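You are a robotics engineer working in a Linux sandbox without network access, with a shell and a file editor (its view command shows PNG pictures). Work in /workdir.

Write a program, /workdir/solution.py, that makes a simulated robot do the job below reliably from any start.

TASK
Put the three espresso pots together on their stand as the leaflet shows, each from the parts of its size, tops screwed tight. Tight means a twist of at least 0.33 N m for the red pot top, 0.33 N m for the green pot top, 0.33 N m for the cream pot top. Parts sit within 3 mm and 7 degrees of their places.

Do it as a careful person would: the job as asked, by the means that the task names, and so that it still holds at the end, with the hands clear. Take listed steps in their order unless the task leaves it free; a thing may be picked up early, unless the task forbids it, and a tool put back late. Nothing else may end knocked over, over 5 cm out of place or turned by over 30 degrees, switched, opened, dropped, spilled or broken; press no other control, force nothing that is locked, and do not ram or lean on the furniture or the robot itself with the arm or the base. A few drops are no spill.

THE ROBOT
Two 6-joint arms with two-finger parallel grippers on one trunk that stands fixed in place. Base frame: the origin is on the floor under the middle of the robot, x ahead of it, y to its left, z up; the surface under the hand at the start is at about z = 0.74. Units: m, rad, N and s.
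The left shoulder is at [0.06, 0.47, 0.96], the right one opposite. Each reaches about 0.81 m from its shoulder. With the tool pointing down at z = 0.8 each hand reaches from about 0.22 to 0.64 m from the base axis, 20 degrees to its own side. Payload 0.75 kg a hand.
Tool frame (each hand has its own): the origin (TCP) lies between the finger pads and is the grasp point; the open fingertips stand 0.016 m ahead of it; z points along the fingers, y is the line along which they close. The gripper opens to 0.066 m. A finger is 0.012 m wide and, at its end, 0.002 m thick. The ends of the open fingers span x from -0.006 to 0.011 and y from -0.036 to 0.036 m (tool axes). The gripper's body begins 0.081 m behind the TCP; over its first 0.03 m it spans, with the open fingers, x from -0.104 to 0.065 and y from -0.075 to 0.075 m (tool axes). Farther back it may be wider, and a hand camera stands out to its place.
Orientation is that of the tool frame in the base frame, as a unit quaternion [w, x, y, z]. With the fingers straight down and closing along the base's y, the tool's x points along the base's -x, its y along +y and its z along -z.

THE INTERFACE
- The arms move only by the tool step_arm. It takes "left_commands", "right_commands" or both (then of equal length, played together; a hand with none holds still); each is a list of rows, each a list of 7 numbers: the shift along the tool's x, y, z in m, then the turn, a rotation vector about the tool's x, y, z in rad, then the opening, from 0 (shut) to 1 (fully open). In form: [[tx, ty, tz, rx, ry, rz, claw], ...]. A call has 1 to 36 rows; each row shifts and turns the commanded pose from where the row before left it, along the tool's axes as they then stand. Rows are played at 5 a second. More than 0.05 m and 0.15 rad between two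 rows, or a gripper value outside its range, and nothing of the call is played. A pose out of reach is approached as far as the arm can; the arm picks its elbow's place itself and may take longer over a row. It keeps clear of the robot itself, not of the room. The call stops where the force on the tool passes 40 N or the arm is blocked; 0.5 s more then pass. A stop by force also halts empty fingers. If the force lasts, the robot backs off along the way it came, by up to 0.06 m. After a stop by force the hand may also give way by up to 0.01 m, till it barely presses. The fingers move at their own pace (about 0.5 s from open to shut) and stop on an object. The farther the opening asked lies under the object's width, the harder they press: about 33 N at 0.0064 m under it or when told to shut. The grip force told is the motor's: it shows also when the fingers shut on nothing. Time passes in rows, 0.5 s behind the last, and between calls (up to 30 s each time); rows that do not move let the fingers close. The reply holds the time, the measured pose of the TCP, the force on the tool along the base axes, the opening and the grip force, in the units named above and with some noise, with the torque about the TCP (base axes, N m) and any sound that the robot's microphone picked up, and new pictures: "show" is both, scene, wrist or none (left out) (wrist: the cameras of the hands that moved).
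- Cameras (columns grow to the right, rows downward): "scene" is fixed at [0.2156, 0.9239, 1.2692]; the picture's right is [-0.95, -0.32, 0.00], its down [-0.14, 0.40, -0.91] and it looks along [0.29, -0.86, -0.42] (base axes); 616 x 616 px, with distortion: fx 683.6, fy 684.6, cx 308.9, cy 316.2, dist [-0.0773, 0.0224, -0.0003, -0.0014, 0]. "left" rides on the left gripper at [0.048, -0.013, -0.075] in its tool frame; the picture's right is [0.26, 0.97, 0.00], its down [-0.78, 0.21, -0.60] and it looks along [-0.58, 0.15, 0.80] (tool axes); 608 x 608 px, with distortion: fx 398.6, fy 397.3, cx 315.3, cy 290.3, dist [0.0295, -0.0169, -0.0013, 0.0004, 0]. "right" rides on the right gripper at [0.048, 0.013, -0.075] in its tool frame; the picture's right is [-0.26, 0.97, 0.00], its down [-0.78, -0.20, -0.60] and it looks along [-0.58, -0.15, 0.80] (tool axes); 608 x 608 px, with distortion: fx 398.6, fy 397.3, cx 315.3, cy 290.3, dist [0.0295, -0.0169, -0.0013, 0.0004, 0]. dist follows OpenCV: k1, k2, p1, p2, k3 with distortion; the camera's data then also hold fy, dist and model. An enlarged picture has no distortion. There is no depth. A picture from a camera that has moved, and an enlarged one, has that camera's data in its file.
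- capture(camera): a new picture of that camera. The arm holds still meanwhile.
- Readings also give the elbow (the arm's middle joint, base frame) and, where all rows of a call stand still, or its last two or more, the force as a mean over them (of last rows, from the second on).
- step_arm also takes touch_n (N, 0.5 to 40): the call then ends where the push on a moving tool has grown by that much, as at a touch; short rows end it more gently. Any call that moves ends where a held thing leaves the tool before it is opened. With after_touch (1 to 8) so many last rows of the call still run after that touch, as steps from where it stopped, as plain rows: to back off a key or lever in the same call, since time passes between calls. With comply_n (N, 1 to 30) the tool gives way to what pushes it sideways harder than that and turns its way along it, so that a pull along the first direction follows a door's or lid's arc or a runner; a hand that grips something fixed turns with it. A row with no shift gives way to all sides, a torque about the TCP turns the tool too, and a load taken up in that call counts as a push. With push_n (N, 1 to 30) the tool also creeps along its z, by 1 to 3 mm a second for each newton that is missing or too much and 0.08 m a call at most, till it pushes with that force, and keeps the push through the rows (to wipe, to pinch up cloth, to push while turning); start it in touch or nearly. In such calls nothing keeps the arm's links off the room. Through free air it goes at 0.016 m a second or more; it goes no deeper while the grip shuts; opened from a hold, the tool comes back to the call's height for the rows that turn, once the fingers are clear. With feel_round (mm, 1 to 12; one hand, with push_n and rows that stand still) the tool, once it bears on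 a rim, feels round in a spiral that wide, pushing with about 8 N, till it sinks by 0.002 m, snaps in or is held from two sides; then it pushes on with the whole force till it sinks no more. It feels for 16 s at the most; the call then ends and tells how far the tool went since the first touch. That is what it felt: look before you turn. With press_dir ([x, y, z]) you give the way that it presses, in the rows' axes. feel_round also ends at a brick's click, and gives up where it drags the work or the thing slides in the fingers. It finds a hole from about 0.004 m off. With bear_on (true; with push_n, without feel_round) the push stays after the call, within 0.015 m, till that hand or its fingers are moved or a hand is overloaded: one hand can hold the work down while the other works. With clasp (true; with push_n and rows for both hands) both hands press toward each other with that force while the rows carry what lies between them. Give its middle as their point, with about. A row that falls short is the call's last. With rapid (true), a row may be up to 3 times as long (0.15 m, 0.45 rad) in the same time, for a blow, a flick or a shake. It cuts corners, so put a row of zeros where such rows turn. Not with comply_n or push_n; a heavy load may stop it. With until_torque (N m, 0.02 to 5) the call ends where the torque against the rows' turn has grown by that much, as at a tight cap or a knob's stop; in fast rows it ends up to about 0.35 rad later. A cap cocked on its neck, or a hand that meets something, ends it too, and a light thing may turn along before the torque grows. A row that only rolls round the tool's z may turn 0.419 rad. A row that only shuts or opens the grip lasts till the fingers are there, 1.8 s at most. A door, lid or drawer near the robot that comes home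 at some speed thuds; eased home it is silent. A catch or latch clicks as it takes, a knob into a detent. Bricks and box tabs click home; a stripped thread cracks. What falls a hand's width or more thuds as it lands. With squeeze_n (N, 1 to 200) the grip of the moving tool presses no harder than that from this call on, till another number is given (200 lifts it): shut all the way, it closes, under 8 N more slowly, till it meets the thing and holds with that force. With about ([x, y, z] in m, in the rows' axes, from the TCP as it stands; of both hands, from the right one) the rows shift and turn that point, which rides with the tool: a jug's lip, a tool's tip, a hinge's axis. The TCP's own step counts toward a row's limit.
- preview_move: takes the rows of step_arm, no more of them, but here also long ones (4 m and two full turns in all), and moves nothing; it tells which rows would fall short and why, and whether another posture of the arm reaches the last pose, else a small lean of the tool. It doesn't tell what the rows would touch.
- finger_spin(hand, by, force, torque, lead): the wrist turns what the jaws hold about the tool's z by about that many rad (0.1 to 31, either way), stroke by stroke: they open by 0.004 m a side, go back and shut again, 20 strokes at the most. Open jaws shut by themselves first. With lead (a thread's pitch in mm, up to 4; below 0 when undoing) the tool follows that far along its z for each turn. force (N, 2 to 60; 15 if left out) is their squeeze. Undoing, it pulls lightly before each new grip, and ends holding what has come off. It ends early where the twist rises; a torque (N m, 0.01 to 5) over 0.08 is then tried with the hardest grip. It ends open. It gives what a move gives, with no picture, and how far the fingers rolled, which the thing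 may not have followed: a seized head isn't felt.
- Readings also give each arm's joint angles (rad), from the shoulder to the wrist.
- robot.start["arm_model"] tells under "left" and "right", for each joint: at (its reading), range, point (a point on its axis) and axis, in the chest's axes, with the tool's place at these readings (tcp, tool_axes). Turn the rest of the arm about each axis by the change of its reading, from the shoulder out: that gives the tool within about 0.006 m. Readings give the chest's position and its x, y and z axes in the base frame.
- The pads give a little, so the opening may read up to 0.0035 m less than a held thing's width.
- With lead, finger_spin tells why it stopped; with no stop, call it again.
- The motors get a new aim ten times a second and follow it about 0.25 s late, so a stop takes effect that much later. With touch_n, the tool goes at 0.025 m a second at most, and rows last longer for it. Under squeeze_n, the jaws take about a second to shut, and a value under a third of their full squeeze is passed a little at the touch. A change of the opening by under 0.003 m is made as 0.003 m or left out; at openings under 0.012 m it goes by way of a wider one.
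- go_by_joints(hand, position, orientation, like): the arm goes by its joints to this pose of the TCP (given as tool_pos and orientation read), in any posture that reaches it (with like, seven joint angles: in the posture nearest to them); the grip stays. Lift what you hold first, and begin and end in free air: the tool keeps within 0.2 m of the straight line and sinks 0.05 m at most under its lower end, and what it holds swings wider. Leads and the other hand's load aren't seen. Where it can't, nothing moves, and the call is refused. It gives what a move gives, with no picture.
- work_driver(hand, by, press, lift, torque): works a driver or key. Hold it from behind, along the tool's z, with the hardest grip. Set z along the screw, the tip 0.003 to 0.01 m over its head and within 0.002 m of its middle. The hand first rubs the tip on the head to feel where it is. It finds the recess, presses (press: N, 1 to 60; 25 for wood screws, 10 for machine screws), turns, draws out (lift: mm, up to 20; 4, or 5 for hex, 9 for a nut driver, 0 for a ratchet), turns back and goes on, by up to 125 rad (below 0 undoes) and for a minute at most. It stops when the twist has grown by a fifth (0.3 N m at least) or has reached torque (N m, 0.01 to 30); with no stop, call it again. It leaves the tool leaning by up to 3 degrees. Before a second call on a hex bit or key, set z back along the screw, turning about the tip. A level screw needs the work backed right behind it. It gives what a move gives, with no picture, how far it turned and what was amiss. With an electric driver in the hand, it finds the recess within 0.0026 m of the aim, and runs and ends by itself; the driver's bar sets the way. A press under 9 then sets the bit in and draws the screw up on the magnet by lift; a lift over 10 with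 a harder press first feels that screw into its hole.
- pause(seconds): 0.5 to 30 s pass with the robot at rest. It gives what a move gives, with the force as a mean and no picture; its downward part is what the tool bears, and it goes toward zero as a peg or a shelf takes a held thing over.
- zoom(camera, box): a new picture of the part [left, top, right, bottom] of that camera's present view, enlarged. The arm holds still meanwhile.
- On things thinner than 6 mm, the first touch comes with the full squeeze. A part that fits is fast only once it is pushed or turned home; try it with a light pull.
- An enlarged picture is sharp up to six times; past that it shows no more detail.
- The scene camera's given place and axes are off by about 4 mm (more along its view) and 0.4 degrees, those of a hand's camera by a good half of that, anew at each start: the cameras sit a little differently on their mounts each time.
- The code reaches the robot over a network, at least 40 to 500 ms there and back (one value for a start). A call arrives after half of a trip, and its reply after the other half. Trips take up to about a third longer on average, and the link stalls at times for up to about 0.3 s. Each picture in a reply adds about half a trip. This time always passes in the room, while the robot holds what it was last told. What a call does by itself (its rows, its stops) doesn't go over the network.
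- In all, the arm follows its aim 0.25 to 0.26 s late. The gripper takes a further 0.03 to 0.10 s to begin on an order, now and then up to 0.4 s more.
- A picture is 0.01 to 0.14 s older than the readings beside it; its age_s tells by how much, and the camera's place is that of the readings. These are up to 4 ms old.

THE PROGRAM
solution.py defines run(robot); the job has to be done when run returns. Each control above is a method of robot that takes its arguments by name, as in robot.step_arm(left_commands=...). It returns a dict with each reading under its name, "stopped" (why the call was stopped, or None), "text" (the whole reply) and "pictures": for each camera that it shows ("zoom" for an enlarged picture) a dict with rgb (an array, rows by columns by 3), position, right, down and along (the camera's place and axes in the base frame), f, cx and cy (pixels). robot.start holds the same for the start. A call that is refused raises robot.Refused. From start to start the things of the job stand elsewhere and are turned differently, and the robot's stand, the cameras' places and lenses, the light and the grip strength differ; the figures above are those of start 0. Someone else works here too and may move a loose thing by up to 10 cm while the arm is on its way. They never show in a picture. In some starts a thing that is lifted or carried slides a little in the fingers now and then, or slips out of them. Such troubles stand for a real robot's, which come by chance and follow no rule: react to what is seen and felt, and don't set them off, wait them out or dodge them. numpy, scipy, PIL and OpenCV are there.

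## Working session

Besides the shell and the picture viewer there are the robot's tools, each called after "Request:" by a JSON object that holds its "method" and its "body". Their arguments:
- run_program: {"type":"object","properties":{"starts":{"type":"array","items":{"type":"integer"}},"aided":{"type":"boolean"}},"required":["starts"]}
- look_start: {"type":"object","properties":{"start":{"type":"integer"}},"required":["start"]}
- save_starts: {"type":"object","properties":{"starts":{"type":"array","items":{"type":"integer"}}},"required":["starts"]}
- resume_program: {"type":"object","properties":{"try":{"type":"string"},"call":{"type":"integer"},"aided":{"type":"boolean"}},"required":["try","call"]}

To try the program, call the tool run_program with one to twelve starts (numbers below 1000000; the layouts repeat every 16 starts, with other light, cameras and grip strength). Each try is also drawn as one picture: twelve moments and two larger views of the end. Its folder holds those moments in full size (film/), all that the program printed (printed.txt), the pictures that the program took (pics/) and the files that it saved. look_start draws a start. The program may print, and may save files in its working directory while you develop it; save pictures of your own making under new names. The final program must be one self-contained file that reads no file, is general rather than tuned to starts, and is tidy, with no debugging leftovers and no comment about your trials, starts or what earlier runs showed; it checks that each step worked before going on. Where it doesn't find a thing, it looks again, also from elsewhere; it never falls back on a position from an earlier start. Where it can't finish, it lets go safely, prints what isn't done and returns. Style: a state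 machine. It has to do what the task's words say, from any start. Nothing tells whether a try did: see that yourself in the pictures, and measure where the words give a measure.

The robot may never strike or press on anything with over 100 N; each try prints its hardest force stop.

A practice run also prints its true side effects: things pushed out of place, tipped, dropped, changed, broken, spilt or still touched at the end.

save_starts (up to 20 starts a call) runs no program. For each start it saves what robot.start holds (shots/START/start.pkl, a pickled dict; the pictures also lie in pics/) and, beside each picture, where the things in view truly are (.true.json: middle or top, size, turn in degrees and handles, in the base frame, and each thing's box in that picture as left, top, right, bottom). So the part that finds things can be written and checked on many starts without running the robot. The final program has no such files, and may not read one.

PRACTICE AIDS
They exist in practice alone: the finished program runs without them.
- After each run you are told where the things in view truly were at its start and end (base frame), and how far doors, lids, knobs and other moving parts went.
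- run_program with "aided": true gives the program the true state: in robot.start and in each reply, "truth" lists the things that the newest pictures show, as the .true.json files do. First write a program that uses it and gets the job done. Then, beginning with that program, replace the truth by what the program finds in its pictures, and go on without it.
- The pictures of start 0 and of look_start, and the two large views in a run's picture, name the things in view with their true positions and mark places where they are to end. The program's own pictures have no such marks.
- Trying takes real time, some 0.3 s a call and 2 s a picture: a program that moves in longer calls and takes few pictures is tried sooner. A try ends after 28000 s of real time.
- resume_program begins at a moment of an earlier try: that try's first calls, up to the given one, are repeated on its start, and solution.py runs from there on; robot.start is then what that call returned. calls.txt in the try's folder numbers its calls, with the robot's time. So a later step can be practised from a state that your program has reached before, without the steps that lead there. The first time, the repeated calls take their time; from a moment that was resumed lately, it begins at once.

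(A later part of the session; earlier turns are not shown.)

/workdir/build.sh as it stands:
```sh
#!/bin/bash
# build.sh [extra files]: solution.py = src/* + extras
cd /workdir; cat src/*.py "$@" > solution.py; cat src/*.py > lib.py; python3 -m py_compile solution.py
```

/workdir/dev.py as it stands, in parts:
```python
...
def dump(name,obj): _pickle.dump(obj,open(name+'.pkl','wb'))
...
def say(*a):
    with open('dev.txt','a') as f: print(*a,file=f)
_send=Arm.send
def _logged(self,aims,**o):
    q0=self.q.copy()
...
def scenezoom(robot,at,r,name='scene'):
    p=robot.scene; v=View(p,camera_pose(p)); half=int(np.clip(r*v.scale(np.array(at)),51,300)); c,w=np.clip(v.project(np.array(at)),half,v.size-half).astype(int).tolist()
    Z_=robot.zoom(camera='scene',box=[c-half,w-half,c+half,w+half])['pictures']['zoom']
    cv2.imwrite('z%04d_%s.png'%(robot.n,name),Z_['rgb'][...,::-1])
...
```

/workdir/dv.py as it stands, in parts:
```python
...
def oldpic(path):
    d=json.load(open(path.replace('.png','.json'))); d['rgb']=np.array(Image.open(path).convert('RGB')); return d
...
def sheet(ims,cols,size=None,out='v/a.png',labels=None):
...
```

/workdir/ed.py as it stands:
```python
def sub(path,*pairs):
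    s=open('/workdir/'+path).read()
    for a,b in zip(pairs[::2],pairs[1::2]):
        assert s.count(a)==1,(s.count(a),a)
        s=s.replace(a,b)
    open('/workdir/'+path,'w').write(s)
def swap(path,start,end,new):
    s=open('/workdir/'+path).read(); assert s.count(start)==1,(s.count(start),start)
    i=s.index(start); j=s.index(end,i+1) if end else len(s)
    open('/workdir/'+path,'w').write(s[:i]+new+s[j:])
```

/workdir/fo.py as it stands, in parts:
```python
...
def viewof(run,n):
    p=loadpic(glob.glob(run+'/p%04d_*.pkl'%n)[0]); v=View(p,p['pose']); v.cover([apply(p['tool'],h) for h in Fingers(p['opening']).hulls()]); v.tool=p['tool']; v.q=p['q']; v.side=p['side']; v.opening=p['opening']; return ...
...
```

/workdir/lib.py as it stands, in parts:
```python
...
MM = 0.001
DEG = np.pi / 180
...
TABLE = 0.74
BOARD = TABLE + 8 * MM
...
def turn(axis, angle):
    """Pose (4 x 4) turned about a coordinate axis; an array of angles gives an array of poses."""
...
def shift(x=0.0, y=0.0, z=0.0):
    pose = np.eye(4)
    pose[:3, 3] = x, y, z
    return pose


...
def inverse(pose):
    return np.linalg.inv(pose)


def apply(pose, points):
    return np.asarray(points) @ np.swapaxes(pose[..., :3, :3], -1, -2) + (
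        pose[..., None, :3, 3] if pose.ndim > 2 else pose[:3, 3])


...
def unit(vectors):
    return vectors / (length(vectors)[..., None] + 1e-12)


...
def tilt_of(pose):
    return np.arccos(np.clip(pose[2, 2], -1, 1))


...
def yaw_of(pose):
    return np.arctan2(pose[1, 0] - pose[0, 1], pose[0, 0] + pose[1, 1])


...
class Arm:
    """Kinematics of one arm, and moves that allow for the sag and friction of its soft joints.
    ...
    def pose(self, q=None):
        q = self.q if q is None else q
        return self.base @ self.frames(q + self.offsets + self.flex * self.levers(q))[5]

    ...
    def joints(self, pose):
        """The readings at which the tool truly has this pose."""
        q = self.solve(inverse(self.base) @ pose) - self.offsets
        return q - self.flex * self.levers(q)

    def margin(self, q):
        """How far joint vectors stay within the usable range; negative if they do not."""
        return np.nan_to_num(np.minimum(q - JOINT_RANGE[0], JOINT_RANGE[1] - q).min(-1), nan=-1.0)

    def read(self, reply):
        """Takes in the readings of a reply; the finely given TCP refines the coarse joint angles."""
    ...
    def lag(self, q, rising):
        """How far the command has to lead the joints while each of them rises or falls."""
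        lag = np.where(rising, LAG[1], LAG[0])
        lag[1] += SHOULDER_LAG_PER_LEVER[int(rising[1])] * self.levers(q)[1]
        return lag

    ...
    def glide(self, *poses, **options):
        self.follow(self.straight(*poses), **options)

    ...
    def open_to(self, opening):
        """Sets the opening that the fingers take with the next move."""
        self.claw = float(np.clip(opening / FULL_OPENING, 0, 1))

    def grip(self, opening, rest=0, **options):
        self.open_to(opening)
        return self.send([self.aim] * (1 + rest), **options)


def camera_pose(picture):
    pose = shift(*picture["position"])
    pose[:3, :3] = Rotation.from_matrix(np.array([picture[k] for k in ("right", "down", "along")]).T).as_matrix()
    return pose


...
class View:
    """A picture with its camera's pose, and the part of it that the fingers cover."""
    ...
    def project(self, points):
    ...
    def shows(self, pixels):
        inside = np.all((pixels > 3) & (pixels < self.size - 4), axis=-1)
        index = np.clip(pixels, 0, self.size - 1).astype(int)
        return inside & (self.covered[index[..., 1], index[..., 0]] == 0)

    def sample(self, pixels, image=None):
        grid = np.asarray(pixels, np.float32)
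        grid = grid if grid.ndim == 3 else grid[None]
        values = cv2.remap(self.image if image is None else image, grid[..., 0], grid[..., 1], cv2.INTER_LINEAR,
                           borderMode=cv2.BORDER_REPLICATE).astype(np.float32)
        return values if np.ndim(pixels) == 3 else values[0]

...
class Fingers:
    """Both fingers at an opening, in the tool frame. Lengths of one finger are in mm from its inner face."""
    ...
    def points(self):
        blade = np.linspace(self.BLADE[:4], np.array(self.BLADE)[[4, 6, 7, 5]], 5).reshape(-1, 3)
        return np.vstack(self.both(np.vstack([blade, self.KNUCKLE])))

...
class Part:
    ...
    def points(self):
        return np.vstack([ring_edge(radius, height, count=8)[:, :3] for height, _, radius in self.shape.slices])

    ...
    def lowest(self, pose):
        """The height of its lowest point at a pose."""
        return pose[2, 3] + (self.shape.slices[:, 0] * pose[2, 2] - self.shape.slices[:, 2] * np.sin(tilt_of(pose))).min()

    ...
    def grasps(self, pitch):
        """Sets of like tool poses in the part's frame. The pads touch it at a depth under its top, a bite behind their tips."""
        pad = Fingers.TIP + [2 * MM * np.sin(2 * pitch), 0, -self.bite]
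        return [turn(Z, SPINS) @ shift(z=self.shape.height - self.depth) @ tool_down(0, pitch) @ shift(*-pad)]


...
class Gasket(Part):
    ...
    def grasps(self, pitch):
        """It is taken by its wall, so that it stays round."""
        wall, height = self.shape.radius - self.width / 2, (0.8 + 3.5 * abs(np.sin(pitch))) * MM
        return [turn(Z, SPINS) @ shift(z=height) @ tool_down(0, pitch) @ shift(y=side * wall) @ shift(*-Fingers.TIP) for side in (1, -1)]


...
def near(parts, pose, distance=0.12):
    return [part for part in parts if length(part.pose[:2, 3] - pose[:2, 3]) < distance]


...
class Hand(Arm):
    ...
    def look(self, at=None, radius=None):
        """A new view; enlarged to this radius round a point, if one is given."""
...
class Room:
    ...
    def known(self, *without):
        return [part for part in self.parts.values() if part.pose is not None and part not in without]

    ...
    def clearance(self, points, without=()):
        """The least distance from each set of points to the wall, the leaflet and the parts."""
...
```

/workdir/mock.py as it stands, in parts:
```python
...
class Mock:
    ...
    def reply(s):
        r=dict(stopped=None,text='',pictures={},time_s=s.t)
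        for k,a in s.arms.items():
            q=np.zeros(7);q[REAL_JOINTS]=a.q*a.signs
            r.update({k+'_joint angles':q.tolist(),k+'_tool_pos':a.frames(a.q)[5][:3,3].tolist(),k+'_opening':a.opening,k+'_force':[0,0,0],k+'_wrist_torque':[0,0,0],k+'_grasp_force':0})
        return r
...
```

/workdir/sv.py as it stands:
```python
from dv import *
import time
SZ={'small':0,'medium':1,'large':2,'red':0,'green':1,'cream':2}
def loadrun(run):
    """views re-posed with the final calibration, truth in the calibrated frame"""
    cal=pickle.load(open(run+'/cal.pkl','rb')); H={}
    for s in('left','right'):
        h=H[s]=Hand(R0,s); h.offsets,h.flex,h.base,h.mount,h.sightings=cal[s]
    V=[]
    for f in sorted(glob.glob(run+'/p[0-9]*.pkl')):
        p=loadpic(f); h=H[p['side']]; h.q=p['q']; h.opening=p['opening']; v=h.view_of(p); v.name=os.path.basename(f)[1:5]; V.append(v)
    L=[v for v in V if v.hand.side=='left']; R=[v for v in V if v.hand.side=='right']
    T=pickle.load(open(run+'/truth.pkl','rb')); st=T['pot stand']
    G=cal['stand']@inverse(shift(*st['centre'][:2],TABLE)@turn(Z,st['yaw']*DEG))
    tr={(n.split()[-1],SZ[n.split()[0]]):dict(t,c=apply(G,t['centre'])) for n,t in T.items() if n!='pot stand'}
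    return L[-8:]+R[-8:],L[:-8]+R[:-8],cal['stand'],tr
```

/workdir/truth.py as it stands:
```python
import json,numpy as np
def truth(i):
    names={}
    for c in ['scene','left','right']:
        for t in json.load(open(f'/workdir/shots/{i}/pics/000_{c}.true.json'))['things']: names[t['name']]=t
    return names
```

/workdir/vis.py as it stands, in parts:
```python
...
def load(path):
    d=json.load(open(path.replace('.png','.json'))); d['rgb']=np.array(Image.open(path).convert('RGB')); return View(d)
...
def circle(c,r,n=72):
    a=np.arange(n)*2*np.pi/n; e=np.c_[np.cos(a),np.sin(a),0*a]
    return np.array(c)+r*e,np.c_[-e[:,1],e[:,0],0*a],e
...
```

View /workdir/v/a.png

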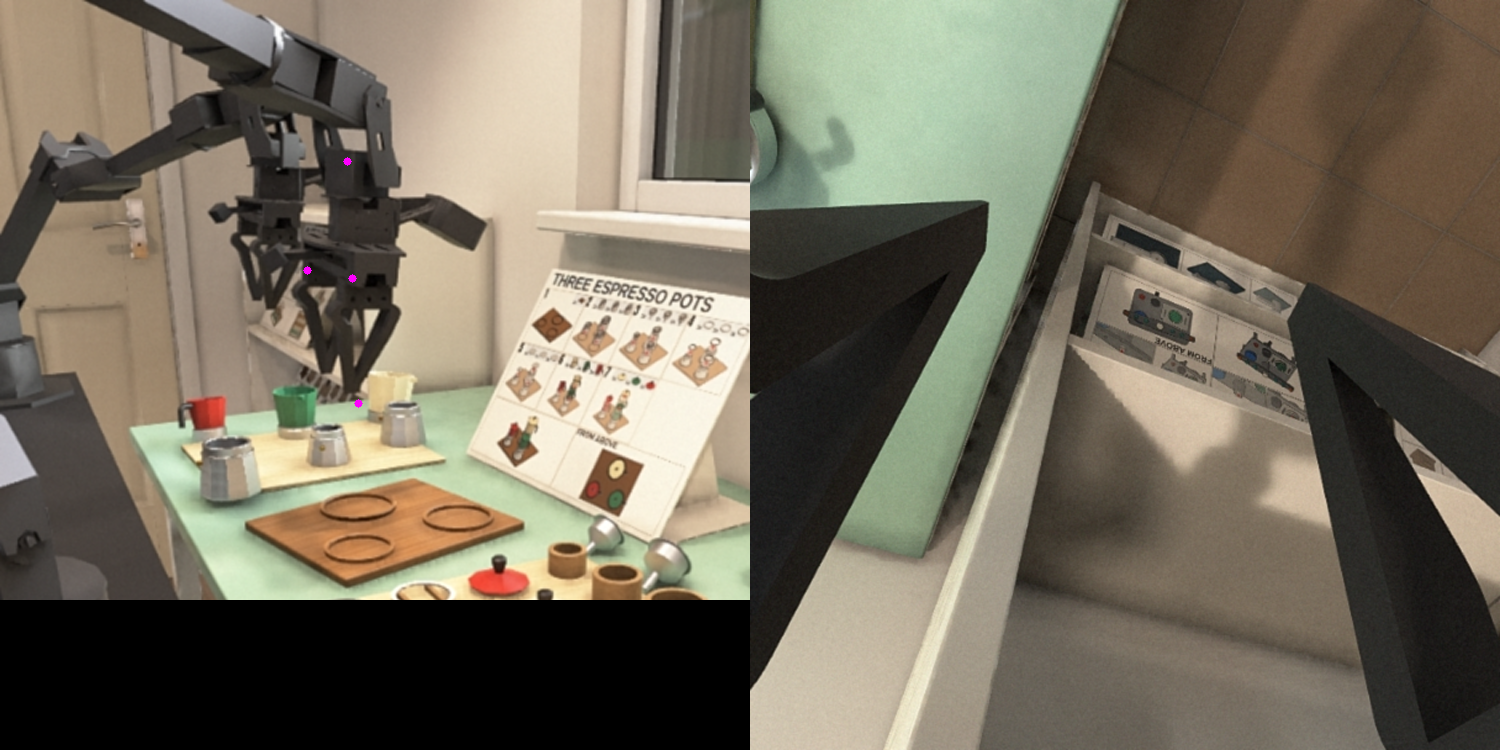

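```bash
cd /workdir; ls shots | tr '\n' ' '; ls shots/0 shots/0/pics; python3 - <<'E'
from fo import *
ims=[];lab=[]
for k in range(16):
    s=pickle.load(open('shots/%d/start.pkl'%k,'rb')); p=s['pictures']['scene']; v=View(p,camera_pose(p)); im=p['rgb'].copy()
    for y in (-0.7,-0.6,0.5,0.6,0.7):
        pts=v.project(np.array([(x,y,TABLE) for x in np.linspace(0.26,0.9,12)]))
        for u in pts: cv2.circle(im,(int(u[0]),int(u[1])),2,(255,0,255) if abs(y)==0.6 else (0,0,255),-1)
    ims.append(im); lab.append(k)
sheet(ims,4,390,labels=lab)
E
```

```text
0 1 10 11 12 13 14 15 2 3 4 5 6 7 8 9 shots/0:
pics
start.pkl

shots/0/pics:
000_left.json
000_left.png
000_left.true.json
000_right.json
000_right.png
000_right.true.json
000_scene.json
000_scene.png
000_scene.true.json
```

View /workdir/v/a.png

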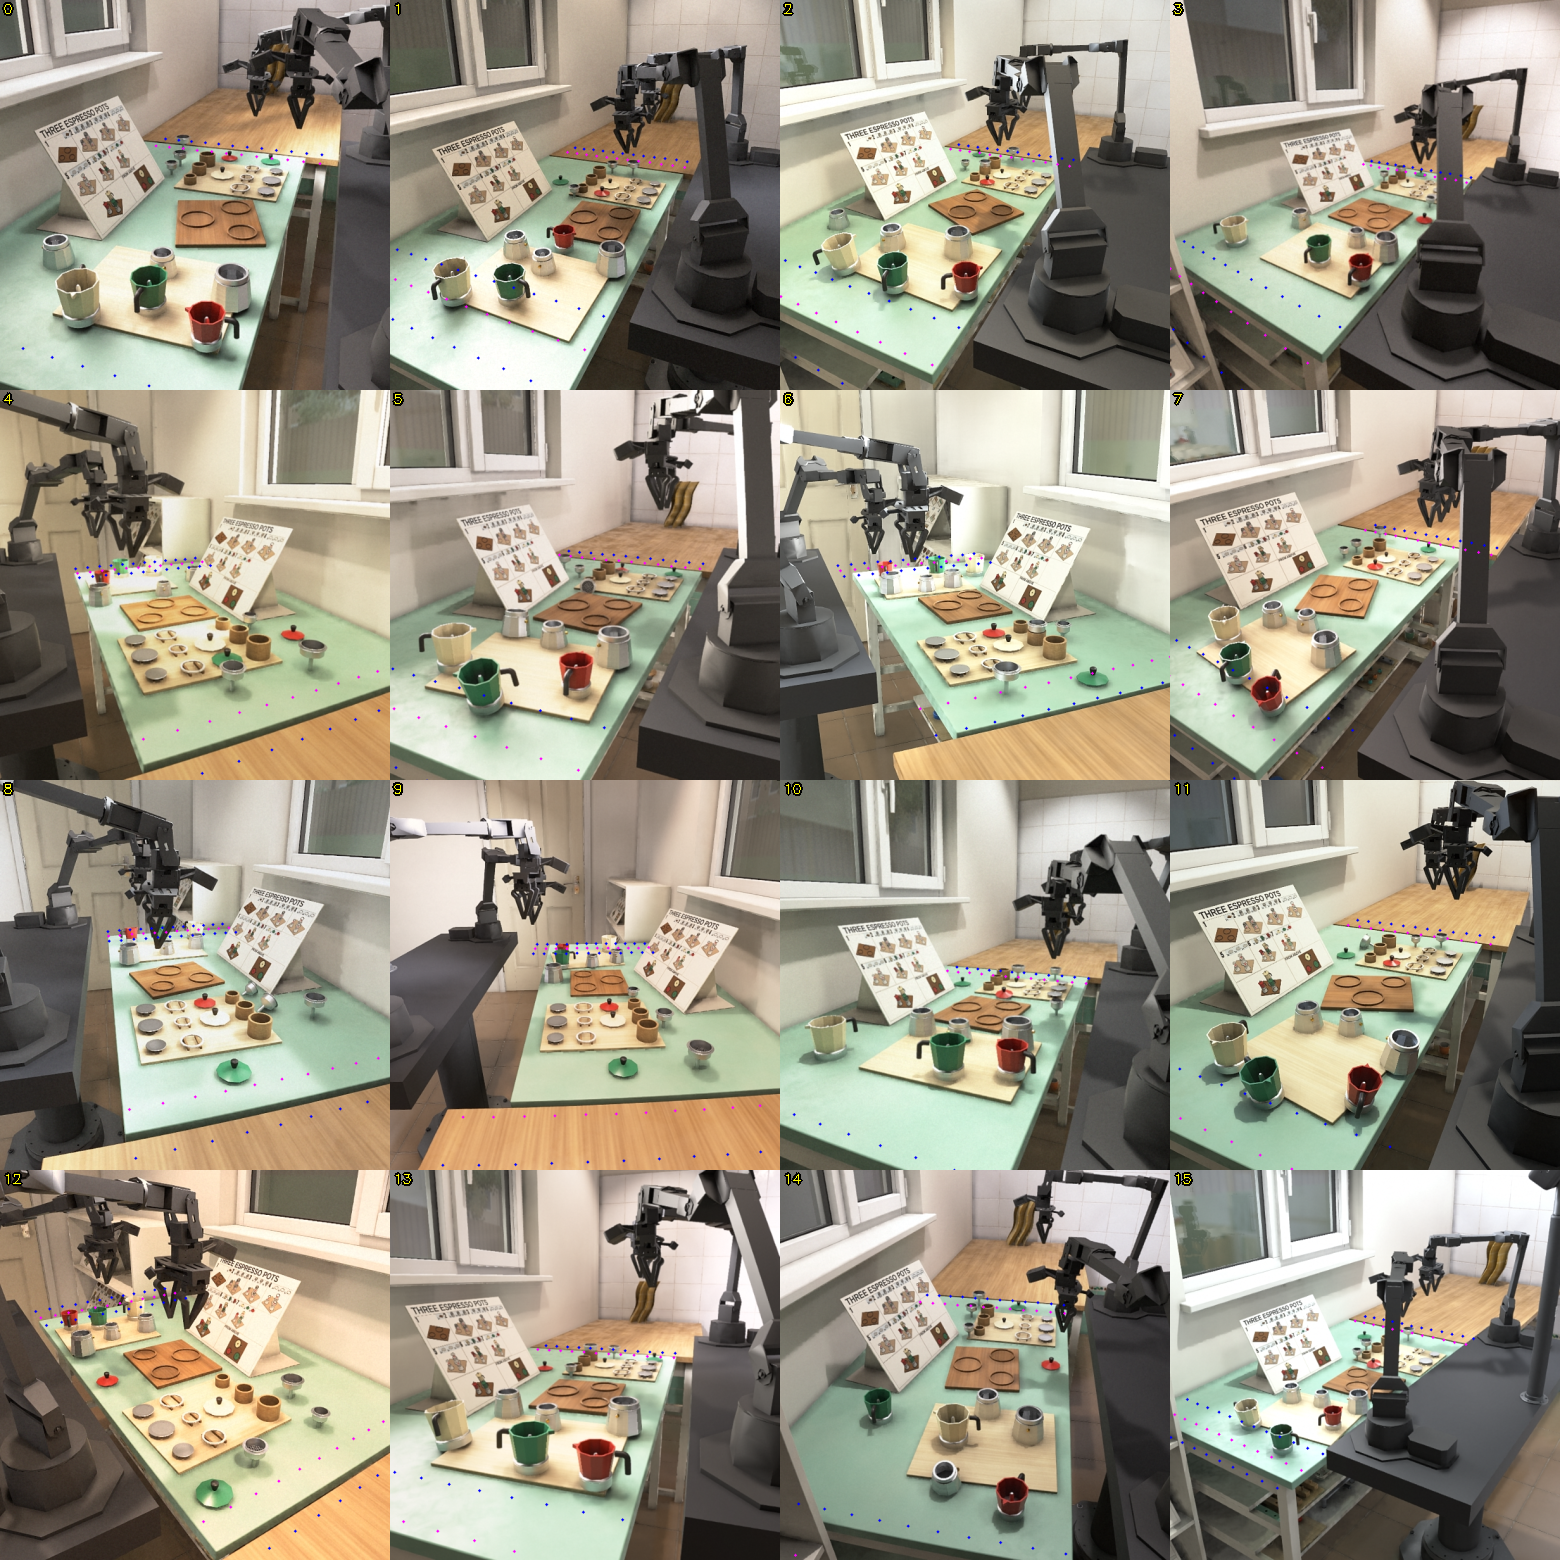

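```bash
cd /workdir; cat > ck.py <<'E'
from fo import *
class U(pickle.Unpickler):
    def persistent_load(s,i): return None if i=='robot' else np.zeros((608,608,3),np.uint8) if i=='blank' else globals()[i[4:]]
    def find_class(s,m,n): return globals()[n] if n in globals() and not m.startswith('numpy') else super().find_class(m,n)
def loadck(run,pat,k=0):
    return U(open(sorted(glob.glob(run+'/ck'+pat+'.pkl'))[k],'rb')).load()
def picnums(run): return sorted(int(p.split('/p')[-1][:4]) for p in glob.glob(run+'/p[0-9][0-9][0-9][0-9]_*.pkl'))
def surveyviews(run,count=20):
    n=loadck(run,'*_survey')[0]
    return [viewof(run,k) for k in picnums(run) if k>n][:count]
def mm(v): return np.round(np.asarray(v)*1e3,1).tolist()
E
cat > t_mos.py <<'E'
from ck import *
ims=[];lab=[]
for k in (0,33,34,35,36,37,38,39,40,41,42):
    run='runs/043_start%d'%k; job=loadck(run,'*_choose')[2]; L=job.room.leaflet; S=job.room.stand
    print(k,'leaflet',mm(L[:2,3]),'yaw %.1f'%(yaw_of(L)/DEG),'stand',mm(S[:2,3]),'max y',max(round(p.pose[1,3],3) for p in job.room.known()),'min y',min(round(p.pose[1,3],3) for p in job.room.known()))
    if k not in (0,33,35,39,40,41): continue
    xs=np.arange(1.0,0.2,-0.003); ys=np.arange(0.8,-0.8,-0.003); Yg,Xg=np.meshgrid(ys,xs); P=np.stack([Xg,Yg,0*Xg+TABLE],-1)
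    im=np.zeros(P.shape,np.uint8); best=np.zeros(P.shape[:2])
    for v in surveyviews(run):
        px=v.project(P); w=v.shows(px)*unit(v.eye-P)[...,2]*(((P-v.eye)@v.pose[:3,2])>0.1); m=w>best; im[m]=v.sample(px)[m]; best=np.maximum(best,w)
    for y in (0.6,-0.6): im[::4,int((0.8-y)/0.003)]=(255,0,255)
    im[int((1-0.6)/0.003),::4]=(255,0,255)
    ims.append(im); lab.append(k)
sheet(ims,3,labels=lab)
E
python3 t_mos.py
```

```text
0 leaflet [726.9, -75.2] yaw 0.5 stand [480.8, -43.4] max y 0.401 min y -0.572
33 leaflet [680.7, 157.1] yaw 2.4 stand [416.7, 127.6] max y 0.594 min y -0.355
34 leaflet [658.2, 9.7] yaw -4.8 stand [449.5, 27.8] max y 0.467 min y -0.535
35 leaflet [656.8, -77.2] yaw -4.1 stand [478.2, 14.3] max y 0.414 min y -0.572
36 leaflet [656.0, -40.4] yaw -0.1 stand [481.8, -83.2] max y 0.395 min y -0.544
37 leaflet [646.5, -17.8] yaw 5.1 stand [468.3, 45.0] max y 0.53 min y -0.45
38 leaflet [704.2, -63.1] yaw 3.7 stand [557.7, -47.4] max y 0.345 min y -0.629
39 leaflet [778.4, 103.8] yaw -2.9 stand [585.0, 75.5] max y 0.55 min y -0.456
40 leaflet [680.2, -36.4] yaw 4.5 stand [447.2, -54.4] max y 0.425 min y -0.56
41 leaflet [779.1, -15.6] yaw 10.1 stand [572.6, 56.2] max y 0.476 min y -0.482
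42 leaflet [693.9, -88.7] yaw 2.1 stand [495.4, -75.1] max y 0.316 min y -0.592
```

View /workdir/v/a.png

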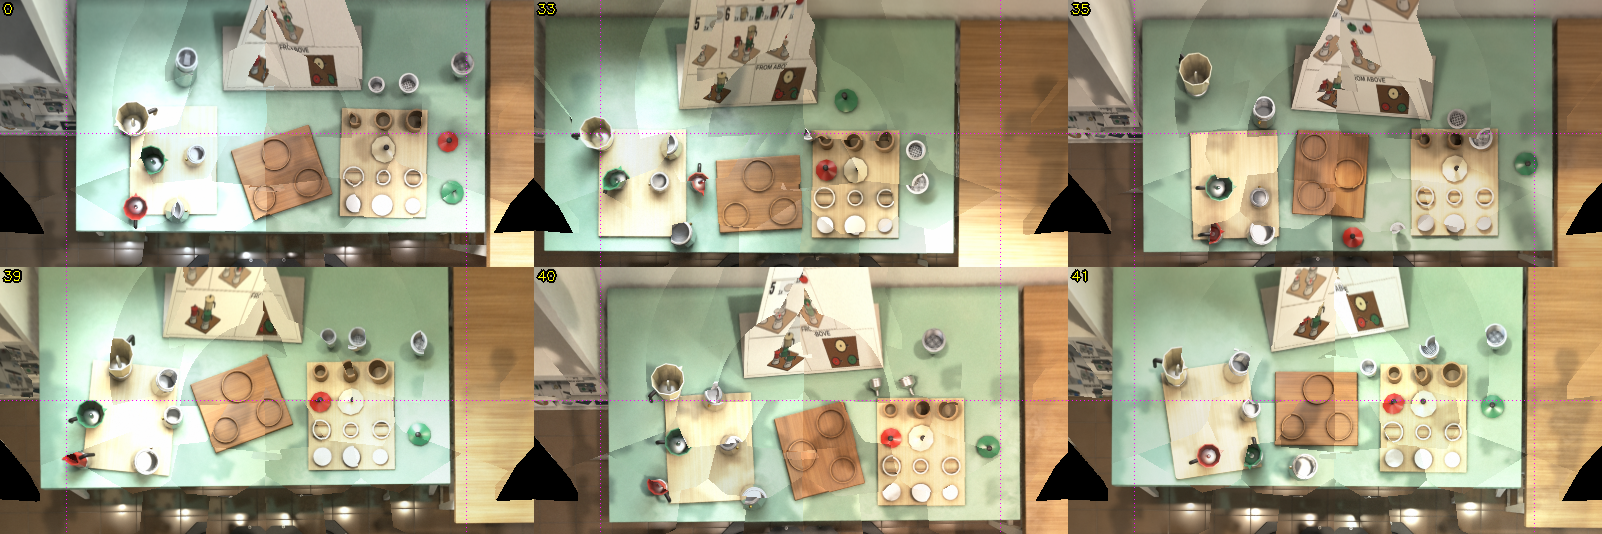

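```bash
cd /workdir; cat > t_no.py <<'E'
from ck import *
def why(job,part):
    room=job.room; hand=job.hands[int(part.pose[1,3]<0)]
    print(part.name,mm(part.pose[:3,3]),'tilt %.0f'%(tilt_of(part.pose)/DEG),'axis',part.pose[:3,2].round(2),'near',[(p.name,mm(p.pose[:3,3]-part.pose[:3,3])) for p in near(room.known(part),part.pose,0.11)])
    rows=[]
    for pitch in sorted(part.PITCHES):
        for g in part.grasps(pitch):
            P=part.pose@g; q=hand.joints(np.stack([P,shift(z=0.03)@P])); m=hand.margin(q)
            f=apply(P,Fingers(part.width+14*MM).points()); b=apply(P,room.BODY)
            gf=room.clearance(f,[part])+3*MM; gb=room.clearance(b); gz=b[...,2].min(-1)-BOARD; fl=f[...,2].min(-1)-min(part.lowest(part.pose)-2*MM,BOARD+8*MM)
            for k in np.nonzero(m[0]>-0.02)[0]:
                rows.append((min(gf[k],gb[k],gz[k],fl[k]+4*MM)+min(0,m[:,k].min()-0.04)*0.05,pitch,k,m[0,k],m[1,k],gf[k],gb[k],gz[k],fl[k]))
    for r in sorted(rows,reverse=True)[:4]: print('   pitch %.2f spin %d margin %.2f %.2f fingers %.0f body %.0f z %.0f floor %.0f'%(r[1:5]+tuple(1e3*x for x in r[5:])))
if __name__=='__main__':
    for run,n,key in (('043_start39',250,(Basket,0)),('043_start0',275,(Basket,2)),('043_start40',310,(Basket,1))):
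        fs=[f for f in sorted(glob.glob('runs/'+run+'/ck*_locate.pkl')) if int(f.split('/ck')[1][:4])>=n]
        job=U(open(fs[0],'rb')).load()[2]; print(run,fs[0][-16:]); why(job,job.room.parts[key])
E
python3 t_no.py
```

```text
043_start39 k0255_locate.pkl
small basket [759.1, -194.3, 737.9] tilt 0 axis [0. 0. 1.] near [('medium basket', [-5.8, -79.8, 1.0]), ('small cup', [-87.2, 30.6, 10.6]), ('medium cup', [-85.0, -56.6, 8.8])]
   pitch 0.90 spin 1 margin -0.01 0.05 fingers 4 body -2 z 32 floor 37
   pitch 0.95 spin 1 margin 0.01 0.07 fingers 3 body -6 z 27 floor 38
   pitch 1.20 spin 2 margin -0.01 0.07 fingers -10 body -8 z 3 floor 38
   pitch -0.90 spin 11 margin 0.00 0.06 fingers 0 body -10 z 8 floor 37
043_start0 k0280_locate.pkl
large basket [770.3, -516.0, 744.6] tilt 64 axis [-0.18 -0.88  0.44] near []
   pitch -1.30 spin 11 margin -0.01 0.04 fingers 66 body 30 z 42 floor 5
   pitch 1.30 spin 1 margin -0.01 0.04 fingers 61 body 39 z 42 floor 5
   pitch -1.20 spin 11 margin -0.02 0.03 fingers 67 body 32 z 46 floor 5
   pitch 1.40 spin 1 margin -0.01 0.04 fingers 63 body 39 z 38 floor 4
043_start40 k0312_locate.pkl
medium basket [705.9, 376.1, 747.0] tilt 69 axis [-0.81  0.47  0.36] near [('large top', [-89.5, 18.9, 0.8])]
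   pitch 0.90 spin 16 margin 0.30 0.20 fingers -8 body -7 z 11 floor -5
   pitch 0.85 spin 16 margin 0.29 0.27 fingers -8 body -9 z 10 floor -5
   pitch -0.50 spin 6 margin 0.10 0.05 fingers -9 body -9 z -2 floor -6
   pitch 0.95 spin 16 margin 0.23 0.15 fingers -9 body -6 z 12 floor -4
```

```bash
cd /workdir; awk '$1>=245 && $1<=262' runs/043_start42/inch.txt | cut -c1-150; awk '$1>=307 && $1<=324' runs/043_start42/inch.txt | cut -c1-150; python3 - <<'E'
import glob,re,collections
tot=collections.Counter()
for k in (33,34):
    L=[l.split() for l in open('/workdir/runs/043_start%d/dev.txt'%k) if re.match(r'\d+ ',l)]
    for a,b in zip(L,L[1:]): tot[a[2] if a[1]=='==' else a[1]]+=int(b[0])-int(a[0])
print({k:v//2 for k,v in tot.items()})
E
for k in 33 34 35 36 38 39 40 41 42; do awk '/== approach .* boiler/{f=1} /== approach .* basket/{f=0} f' runs/043_start$k/dev.txt | grep -E "== approach|settled|sink|offset|seat_fit|held_fit" | grep -v unsettled | awk '/== approach/{a=$4" "$12; next} /seat_fit/{s=$4" "$7$8$9; next} /held_fit/{h=$8$9$10; next} /settled/{t=$5$6$7; next} /sink/{u=$4$5$6; next} /offset/{if ($6=="False") print a,"S",s,"H",h,"set",t,"sink",u,$2$3$4,$8,$9$10$11,$13}'; done
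```

```text
246 want [-1.2, 0.9, -4.3] got [-2.0, -0.4, -6.2] dq [0.0, 7.6, 0.0, 9.9, -5.8, 0.0] [-2.6, -3.2, 3.8]
247 want [0.7, 1.3, 1.8] got [1.1, 1.2, -0.4] dq [0.0, 0.0, 0.0, 0.0, -6.4, 4.0] [-2.1, -1.7, 3.5]
248 want [-0.3, 0.1, 2.3] got [-0.8, 1.2, -0.5] dq [0.0, 0.0, 0.0, 0.0, 0.0, 8.4] [-3.5, -3.8, 3.5]
249 want [0.4, -1.1, 2.8] got [1.2, -1.2, -0.8] dq [0.0, 0.0, 0.0, 0.0, 0.0, -48.5] [-4.7, -5.2, 2.5]
250 want [-0.8, 0.1, 3.6] got [-0.8, 0.7, -0.1] dq [0.0, 0.0, 0.0, 0.0, 0.0, 30.6] [-5.1, -6.7, 2.7]
251 want [-0.0, -0.6, 3.7] got [-0.3, -1.1, -0.4] dq [0.0, 0.0, 0.0, 0.0, 0.0, -19.8] [-5.6, -6.2, 2.5]
252 want [0.3, 0.5, 4.1] got [0.1, 0.0, -0.1] dq [0.0, 0.0, 0.0, 0.0, -2.6, 8.4] [-3.7, -3.5, 3.1]
253 want [0.1, 0.5, 4.2] got [0.5, 1.2, -0.0] dq [0.0, 0.0, 0.0, 0.0, -2.1, 7.5] [-0.7, -0.1, 3.1]
254 want [-0.3, -0.8, 4.2] got [0.3, -0.8, -0.7] dq [0.0, 0.0, 0.0, 0.0, 7.1, -9.8] [-3.2, -4.4, 2.3]
255 want [-0.6, 0.0, 4.9] got [-1.0, 0.4, -0.3] dq [0.0, 0.0, 0.0, 0.0, 0.0, 22.7] [-4.4, -5.3, 1.3]
256 want [0.4, -0.4, -3.0] got [0.5, 0.6, -0.1] dq [0.0, 5.5, 0.0, 0.0, -8.3, -28.2] [2.1, 3.1, 4.4]
257 want [-0.1, -1.0, -3.0] got [-0.2, -1.1, -2.7] dq [0.0, 4.7, 0.0, 0.0, 0.0, -19.0] [-5.5, -5.1, 2.7]
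258 want [0.1, 0.1, -3.0] got [0.2, 0.5, -1.1] dq [0.0, 5.5, 0.0, 0.0, -5.0, 0.0] [-0.6, -0.5, 4.5]
259 want [-0.1, -0.4, -3.0] got [0.4, -0.7, -1.1] dq [0.0, 3.8, 0.0, 0.0, 0.0, 0.0] [-8.0, -9.9, 3.9]
307 want [0.2, -0.7, -4.7] got [0.8, -1.3, -6.0] dq [0.0, 8.2, 0.0, 0.0, -4.5, -17.0] [-1.3, 0.1, 4.4]
308 want [-0.6, 0.6, 1.3] got [-0.6, 0.4, -1.2] dq [0.0, 0.0, 0.0, 0.0, 0.0, 30.4] [-6.2, -4.1, 2.8]
309 want [-0.1, 0.2, 2.5] got [-0.2, 0.4, -0.5] dq [0.0, 0.0, 0.0, 0.0, 0.0, 4.2] [2.3, 2.4, 3.9]
310 want [0.1, -0.2, 3.0] got [0.2, -0.9, -0.4] dq [0.0, 0.0, 0.0, 0.0, 0.0, -12.3] [-8.3, -5.9, 2.1]
311 want [-0.0, 0.7, 3.4] got [-0.7, 1.2, -0.8] dq [0.0, 0.0, 0.0, 7.3, 0.0, -27.0] [-0.9, -0.2, 3.4]
312 want [0.6, -0.6, 4.1] got [1.2, -1.0, -0.2] dq [0.0, 0.0, 0.0, 0.0, 0.0, -22.9] [-3.8, -3.1, 2.0]
313 want [-0.5, 0.4, 4.3] got [-1.8, 0.4, -1.1] dq [0.0, 0.0, 0.0, 0.0, 0.0, 26.5] [-13.2, -9.4, 1.7]
314 want [1.3, -0.0, 5.4] got [0.7, -0.9, -0.1] dq [0.0, 0.0, 0.0, -5.7, -4.6, 0.0] [-6.2, -4.3, 3.1]
315 want [0.6, 0.9, 5.5] got [0.3, 0.4, -0.2] dq [0.0, 0.0, 0.0, 0.0, -5.0, 14.1] [-6.2, -4.4, 3.5]
316 want [0.3, 0.6, 5.7] got [1.2, 0.4, 0.4] dq [0.0, 0.0, 0.0, 0.0, -3.1, 8.4] [-3.5, -0.7, 3.1]
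317 want [-0.9, 0.2, -3.0] got [-0.0, 0.4, -0.3] dq [0.0, 4.1, 0.0, 0.0, 0.0, 18.6] [-3.1, -2.0, 4.2]
318 want [-0.9, -0.3, -3.0] got [0.2, 0.8, 0.2] dq [0.0, 4.6, 0.0, 0.0, 0.0, 8.5] [2.3, 1.6, 4.1]
319 want [-1.1, -1.1, -3.0] got [-0.8, -1.0, -4.1] dq [0.0, 6.1, 0.0, 0.0, 0.0, -10.2] [-12.0, -8.9, 2.7]
320 want [-0.3, -0.1, -3.0] got [-0.3, -0.0, -0.8] dq [0.0, 3.6, 0.0, 0.0, 0.0, 0.0] [-9.0, -6.7, 5.0]
321 want [0.0, -0.0, -3.0] got [0.3, 0.4, -1.0] dq [0.0, 5.4, 0.0, 0.0, -4.2, 0.0] [-0.8, -0.1, 7.0]
{'calibrate': 36, 'survey': 41, 'approach': 47, 'take': 150, 'carry': 58, 'lower': 286, 'verify': 47, 'centre': 49, 'enter': 292, 'leave': 12, 'recover': 2}
medium 0.55 S n59 [0.5,-0.1,0.3] H [0.1,0.0,0.0] set [-0.5,-0.3,-3.0] sink [-1.3,-1.7,5.4] [1.1,-1.9,2.0] TRUE [0.4,-0.9,2.0] 3
large 0.65 S n30 [1.1,0.6,0.0] H [0.1,-0.1,-0.1] set [0.4,-0.7,-1.3] sink [-0.1,-0.7,7.0] [1.3,-1.6,3.2] TRUE [1.0,-0.0,2.0] 3
large 0.45 S n36 [1.9,0.5,0.1] H [0.2,0.2,-0.1] set [-0.3,-0.3,1.2] sink [0.1,0.1,7.4] [1.6,0.3,2.8] TRUE [0.8,-1.1,2.0] 3
large 0.45 S n38 [0.1,0.1,0.0] H [0.4,0.3,-0.1] set [-0.0,-0.1,1.1] sink [0.5,0.7,7.4] [1.6,1.3,4.1] TRUE [0.8,-0.1,2.0] 4
small 0.65 S n70 [0.1,-0.5,0.3] H [0.4,0.1,-0.1] set [-0.1,-0.2,-0.8] sink [0.7,0.8,7.9] [3.7,0.8,3.7] TRUE [2.9,1.0,3.0] 6
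small 0.70 S n70 [0.7,0.7,0.4] H [0.0,0.0,-0.0] set [0.1,0.2,-1.8] sink [0.7,-0.0,5.9] [2.1,-0.3,3.2] TRUE [1.9,-0.0,2.0] 5
small 0.25 S n71 [0.7,-0.1,-0.2] H [-0.1,0.0,0.4] set [1.2,-1.2,-4.0] sink [-0.3,-0.1,1.7] [0.6,-1.2,2.1] TRUE [0.5,0.2,0.0] 0
small 0.25 S n70 [-0.1,-0.7,-0.3] H [-0.1,0.0,0.0] set [-0.0,0.1,-0.7] sink [0.0,0.3,5.8] [1.4,-0.1,2.7] TRUE [-0.5,0.2,1.0] 3
medium 0.75 S n29 [1.5,0.2,0.0] H [-0.2,0.0,0.0] set [-0.1,0.0,1.4] sink [0.4,-2.6,6.5] [1.2,-2.5,3.5] TRUE [-0.3,-0.6,2.0] 3
large 0.40 S n36 [0.6,-0.6,-0.0] H [-0.1,0.0,0.0] set [0.5,-1.2,-4.1] sink [0.7,-0.9,5.0] [0.7,-0.2,3.0] TRUE [0.2,-1.5,2.0] 2
large 0.75 S n14 [0.7,0.1,0.0] H [0.0,0.1,-0.0] set [-1.6,0.3,-5.9] sink [1.3,-1.4,4.3] [1.7,-2.0,2.5] TRUE [-0.1,0.2,2.0] 3
small 0.40 S n83 [-0.1,0.4,0.1] H [-0.3,0.4,0.2] set [0.1,0.2,0.0] sink [1.7,-1.9,1.7] [-0.1,-2.3,3.7] TRUE [0.4,-1.4,0.0] 0
large 0.60 S n25 [0.8,0.8,0.0] H [0.5,0.6,-0.3] set [0.1,0.4,0.3] sink [0.7,0.7,4.7] [1.7,0.8,2.9] TRUE [0.2,0.9,2.0] 3
```

```bash
cd /workdir; cat leans.py | head -30; cat t_plan.py | head -60; cat both.sh
```

```text
from dv import *
from truth import truth
A=[Arm(R0,s) for s in('left','right')]
for i in range(16):
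    t=truth(i)['pot stand']; S=shift(*t['centre'][:2],TABLE)@turn(Z,t['yaw']*DEG); out=''
    for k in range(3):
        p=apply(S,[*Stand.SEATS[k],.012+.104+.016*k]); res=[]
        for a in A:
            az=np.arctan2(p[1]-a.shoulder[1],p[0]-a.shoulder[0]); r=[]
            for half in(0,18,36):
                ok=[l for l in np.arange(0,1.3,.02) if all(a.margin(a.joints(shift(*p)@shift(z=dz)@tool_down(az+d*DEG,l)))>.08 for d in(-half,0,half) for dz in(0,.03))]
                r.append(int(ok[0]/DEG) if ok else 99)
            res.append(r)
        res.sort(); out+='  %-12s %-12s|'%tuple(res)
    print('%2d'%i,out)
from sv import *
runs=sorted(glob.glob('runs/038*')+glob.glob('runs/039*'),key=lambda r:int(r.split('start')[1]))
H=[Hand(R0,s) for s in('left','right')]
for i in map(int,sys.argv[1:]):
    F=pickle.load(open(runs[i]+'/found.pkl','rb')); R=Room(); R.set_stand(F["stand"]); R.leaflet=F["leaf"]; t0=time.time(); R.bare=F['bare']
    for (K,k),p in R.parts.items():
        p.pose=F[K.__name__,k]
        if p.pose is not None and tilt_of(p.pose)<5*DEG: p.pose=shift(*p.pose[:3,3])@turn(Z,yaw_of(p.pose))
    out=[]
    for K in STEPS:
        for k in range(3):
            p=R.parts[K,k]; s=K.__name__[:2]+str(k)
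            for leg in range(3):
                if p.pose is None: break
                w=R.route(H,p)
                if w.cost==np.inf: s+='!!'; break
                G=w.place@w.grasp; q=w.hand.joints(G); q0=w.hand.joints(p.pose@w.grasp)
                s+=' %s%.1f'%(w.hand.side[0].upper(),w.cost)+('(p%.1f q%.1f %.1f)'%(np.arccos(-G[2,2]),q0[2],q[2]) if w.cost>1.6 else ''); p.pose=w.place
                if w.final: break
            p.pose=R.place_of(p); p.placed=True
            if K is Top:
                w=R.strokes(H,p); s+=' screw %s%.1f l%.2f q%.2f'%(w.hand.side[0].upper(),w.cost,w.lean,w.hand.joints(p.spread(w,np.array([-1,1])))[:,2].min())
            if '(' in s or '!' in s or K is Top and w.cost>.6: out.append(s)
    print(i,'%.0fs'%(time.time()-t0),'; '.join(out),flush=True)
#!/bin/bash
export OMP_NUM_THREADS=1 OPENBLAS_NUM_THREADS=1
python3 $1 0 1 2 3 4 5 6 7 > /tmp/a.txt 2>&1 &
python3 $1 8 9 10 11 12 13 14 15 > /tmp/b.txt 2>&1; wait; cat /tmp/a.txt /tmp/b.txt
```

```bash
cd /workdir; python3 leans.py; ./both.sh t_plan.py | cut -c1-330
```

```text
0 2s Bo1 L2.7(p1.0 q0.8 1.0); To1 L2.0(p0.8 q1.7 1.0) screw R0.1 l0.10 q1.24
1 3s Ba0 L2.1(p0.9 q0.9 1.6); Ba2 R2.0(p1.0 q1.5 0.9); Ga0 L2.0(p0.8 q0.8 1.9); Di0 R2.4(p0.9 q2.1 0.8); Li1 R1.9(p0.9 q0.9 1.6); Li2 R2.1(p1.0 q1.7 0.9)
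2 2s Bo0 L2.2(p1.0 q0.9 1.3)
3 6s Ga0 R2.2(p0.0 q2.1 1.3) L0.4; Di0 R2.3(p0.0 q2.4 1.3) L0.5
4 3s Bo1 L2.9(p0.7 q1.0 1.4) R0.2; To0 L1.8(p0.8 q1.8 1.0) screw R0.1 l0.00 q1.44; To1 L2.2(p0.2 q2.2 1.2) R0.3 screw R0.2 l0.50 q1.24
5 2s 
6 12s Bo0 L2.5(p0.1 q1.3 1.5) R0.6; Ba1 R3.0(p0.3 q1.3 1.7) L1.1; Ga1 R3.1(p0.0 q1.9 1.4) L1.3; Di1 R3.4(p0.0 q2.1 1.4) L1.6; To0 L2.8(p0.1 q2.0 1.3) R1.0 screw R0.6 l0.80 q1.11; To1 L1.7(p0.8 q1.5 1.0) screw L1.4 l0.85 q0.78; Li1 R3.3(p0.4 q1.2 1.7) L1.3
7 14s Ba0 R4.5(p0.9 q0.8 0.7); Ba1 R1.8(p0.9 q0.9 1.1); Ba2 R3.2(p0.7 q1.1 1.6) L0.8; Ga0 R2.0(p0.3 q1.7 1.2) L0.1; Ga2 R2.8(p0.3 q1.4 1.2) L0.9; Di0 R2.0(p0.2 q2.1 1.2) L0.1; Di2 R2.8(p0.0 q1.8 1.3) L1.0; To1 L1.5 screw R0.7 l0.85 q1.01; To2 L1.4 screw L0.9 l0.85 q0.92; Li0 R2.2(p0.4 q1.2 1.4) L0.2; Li2 R2.9(p0.3 q1.3 1.3) L1.0
8 2s Bo1 L2.0(p0.9 q1.3 0.9); Ba1 R2.2(p1.4 q1.0 1.4); To1 L2.2(p0.1 q1.8 1.3) R0.4 screw R0.2 l0.50 q1.19
9 13s Ba0 R3.7(p0.7 q0.7 1.5) L0.1; Ba2 R3.8(p0.9 q1.1 1.4) L1.1; Ga0 R2.0(p0.3 q1.7 1.2) L0.1; Ga2 R3.1(p0.2 q1.5 1.2) L1.2; Di0 R2.1(p0.2 q2.1 1.2) L0.1; Di2 R3.2(p0.0 q1.8 1.3) L1.4; To2 L1.7(p0.8 q1.4 1.0) screw L1.4 l0.85 q0.77; Li0 R2.2(p0.4 q1.2 1.3) L0.2; Li2 R3.2(p0.2 q1.2 1.5) L1.3
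10 3s Bo1 L1.7(p0.9 q1.4 1.0); To1 L2.0(p0.8 q2.2 0.9) screw R0.1 l0.00 q1.30; To2 L3.2(p0.5 q1.0 1.3) R0.6 screw R0.4 l0.65 q1.17
11 7s Bo1 L2.5(p1.0 q1.4 0.9); Ba2 R4.5(p0.4 q0.9 1.6) L0.3; To1 L3.6(p0.1 q1.4 1.5) R1.8(p0.7 q1.2 0.9) screw R1.4 l0.85 q0.77; Li1 R2.4(p0.9 q1.0 1.0)
12 2s To1 L1.7(p0.8 q1.3 1.1) screw R0.1 l0.20 q1.25; To2 L2.3(p0.8 q1.9 0.9) screw R0.5 l0.80 q1.11
13 2s 
14 3s Bo1 R1.8(p0.9 q0.9 1.6); Bo2 R2.0(p1.0 q0.9 1.2); To1 L4.1(p0.8 q0.9 1.4) R0.1 screw R0.1 l0.05 q1.27; To2 L2.5(p0.1 q1.3 1.3) R0.7 screw R0.4 l0.70 q1.14
15 2s Traceback (most recent call last):
  File "/workdir/leans.py", line 7, in <module>
    p=apply(S,[*Stand.SEATS[k],.012+.104+.016*k]); res=[]
  File "/workdir/lib.py", line 58, in apply
    return np.asarray(points) @ np.swapaxes(pose[..., :3, :3], -1, -2) + (
           ~~~~~~~~~~~~~~~~~~~^~~~~~~~~~~~~~~~~~~~~~~~~~~~~~~~~~~~~~~~
ValueError: matmul: Input operand 1 has a mismatch in its core dimension 0, with gufunc signature (n?,k),(k,m?)->(n?,m?) (size 3 is different from 4)
```

```bash
cd /workdir; python3 - <<'E'
from ed import *
sub('dev.py',"_send=Arm.send\n","def print(*a,file=None):\n    if file: file.write(' '.join(map(str,a))+'\\n')\n    else: say('      >>',*a)\n_send=Arm.send\n")
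E
ls runs/043_start35/ck06*stroke*; cat > e_hook.py <<'E'

RESUME='043_start35/ck0652_stroke.pkl'
def HOOK(job):
    robot,hand,top=job.robot,job.hand,job.part
    G={g[0]:g for g in map(_json.loads,open('/workdir/runs/043_start35/lag.jsonl'))}
    robot.n=760; hand.aim=np.array(G[760][5]); hand.rising=np.array(G[760][7]); hand.read(robot.start); hand.open_to(0.0205)
    robot.scene=_pickle.load(open('/workdir/runs/043_start35/scene.pkl','rb'))
    def st(t): say(t,'open',mm(hand.opening),hand.reply['left_grasp_force'],hand.reply['left_force'],mm(hand.pose()[:3,3]))
    st('start'); scenezoom(robot,top.pose[:3,3]+[0,0,0.06],0.06); hand.look()
    p0=hand.pose(); tip=shift(*Fingers.TIP)
    hand.grip(0.046,rest=1); st('wide'); hand.grip(0.0205,rest=2); st('shut')
    for nm,p in (('fwd',p0@shift(z=0.006)),('back',p0),('upright',p0@tip@turn(Y,0.12)@inverse(tip)),('back',p0),('flat',p0@tip@turn(Y,-0.2)@inverse(tip)),('back',p0)):
        if hand.opening<0.03: break
        try: hand.glide(p,speed=0.3,rest=2)
        except Trouble as t: say(t)
        st(nm)
    return True
E
python3 - <<'E'
from dv import *
pickle.dump(oldpic('runs/043_start35/pics/000_scene.png'),open('runs/043_start35/scene.pkl','wb'))
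E
./build.sh dev.py e_hook.py
```

```text
runs/043_start35/ck0652_stroke.pkl
```

Request:
{"method": "resume_program", "body": {"try": "043_start35", "call": 760}}

```text
start 35: the program ran to its end; ended at 1393 s after 10 calls; force stops 0; side effects: pot small top is still touched; picture: runs/044_start35/film.png
truly, at the start (base frame, m): pot stand middle [0.475, 0.012, 0.749], turned 176.0 degrees; small pot boiler middle [0.402, 0.219, 0.773], turned 91.0 degrees; small coffee basket middle [0.312, -0.188, 0.763], turned 176.0 degrees; small gasket middle [0.408, -0.36, 0.757], turned -90.0 degrees; small filter disc middle [0.328, -0.448, 0.757], turned -90.0 degrees; red pot lid middle [0.286, -0.056, 0.756], turned 70.0 degrees; medium pot boiler middle [0.647, 0.209, 0.769], turned -113.0 degrees; medium coffee basket middle [0.627, -0.371, 0.767], turned 170.0 degrees; medium gasket middle [0.408, -0.448, 0.757], turned -90.0 degrees; medium filter disc middle [0.328, -0.272, 0.757], turned -90.0 degrees; green pot lid middle [0.505, -0.574, 0.756], turned -41.0 degrees; large pot boiler middle [0.296, 0.226, 0.781], turned 36.0 degrees; large coffee basket middle [0.57, -0.448, 0.78], turned -90.0 degrees; large gasket middle [0.408, -0.272, 0.757], turned -90.0 degrees; large filter disc middle [0.328, -0.36, 0.757], turned -90.0 degrees; cream pot lid middle [0.49, -0.36, 0.764], turned -90.0 degrees
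truly, at the end (base frame, m): pot stand middle [0.477, 0.011, 0.749], turned 176.0 degrees; small pot boiler middle [0.556, 0.055, 0.782], turned 18.0 degrees; red pot lid middle [0.286, -0.056, 0.756], turned 70.0 degrees; medium pot boiler middle [0.414, 0.07, 0.781], turned -116.0 degrees; medium gasket middle [0.414, 0.071, 0.813], turned -134.0 degrees; medium filter disc middle [0.415, 0.07, 0.814], turned -162.0 degrees; green pot lid middle [0.505, -0.574, 0.756], turned -41.0 degrees; large pot boiler middle [0.474, -0.043, 0.785], turned -38.0 degrees; large coffee basket middle [0.474, -0.043, 0.791], turned -40.0 degrees; large gasket middle [0.473, -0.042, 0.821], turned -136.0 degrees; large filter disc middle [0.473, -0.043, 0.822], turned -130.0 degrees; cream pot lid middle [0.49, -0.36, 0.764], turned -90.0 degrees; red pot top middle [0.562, 0.056, 0.83], turned -18.0 degrees; green pot top middle [0.435, 0.363, 0.783], turned 91.0 degrees; cream pot top middle [0.745, 0.417, 0.779], turned 43.0 degrees; espresso pot set leaflet middle [0.749, -0.087, 0.873], turned -94.0 degrees
```

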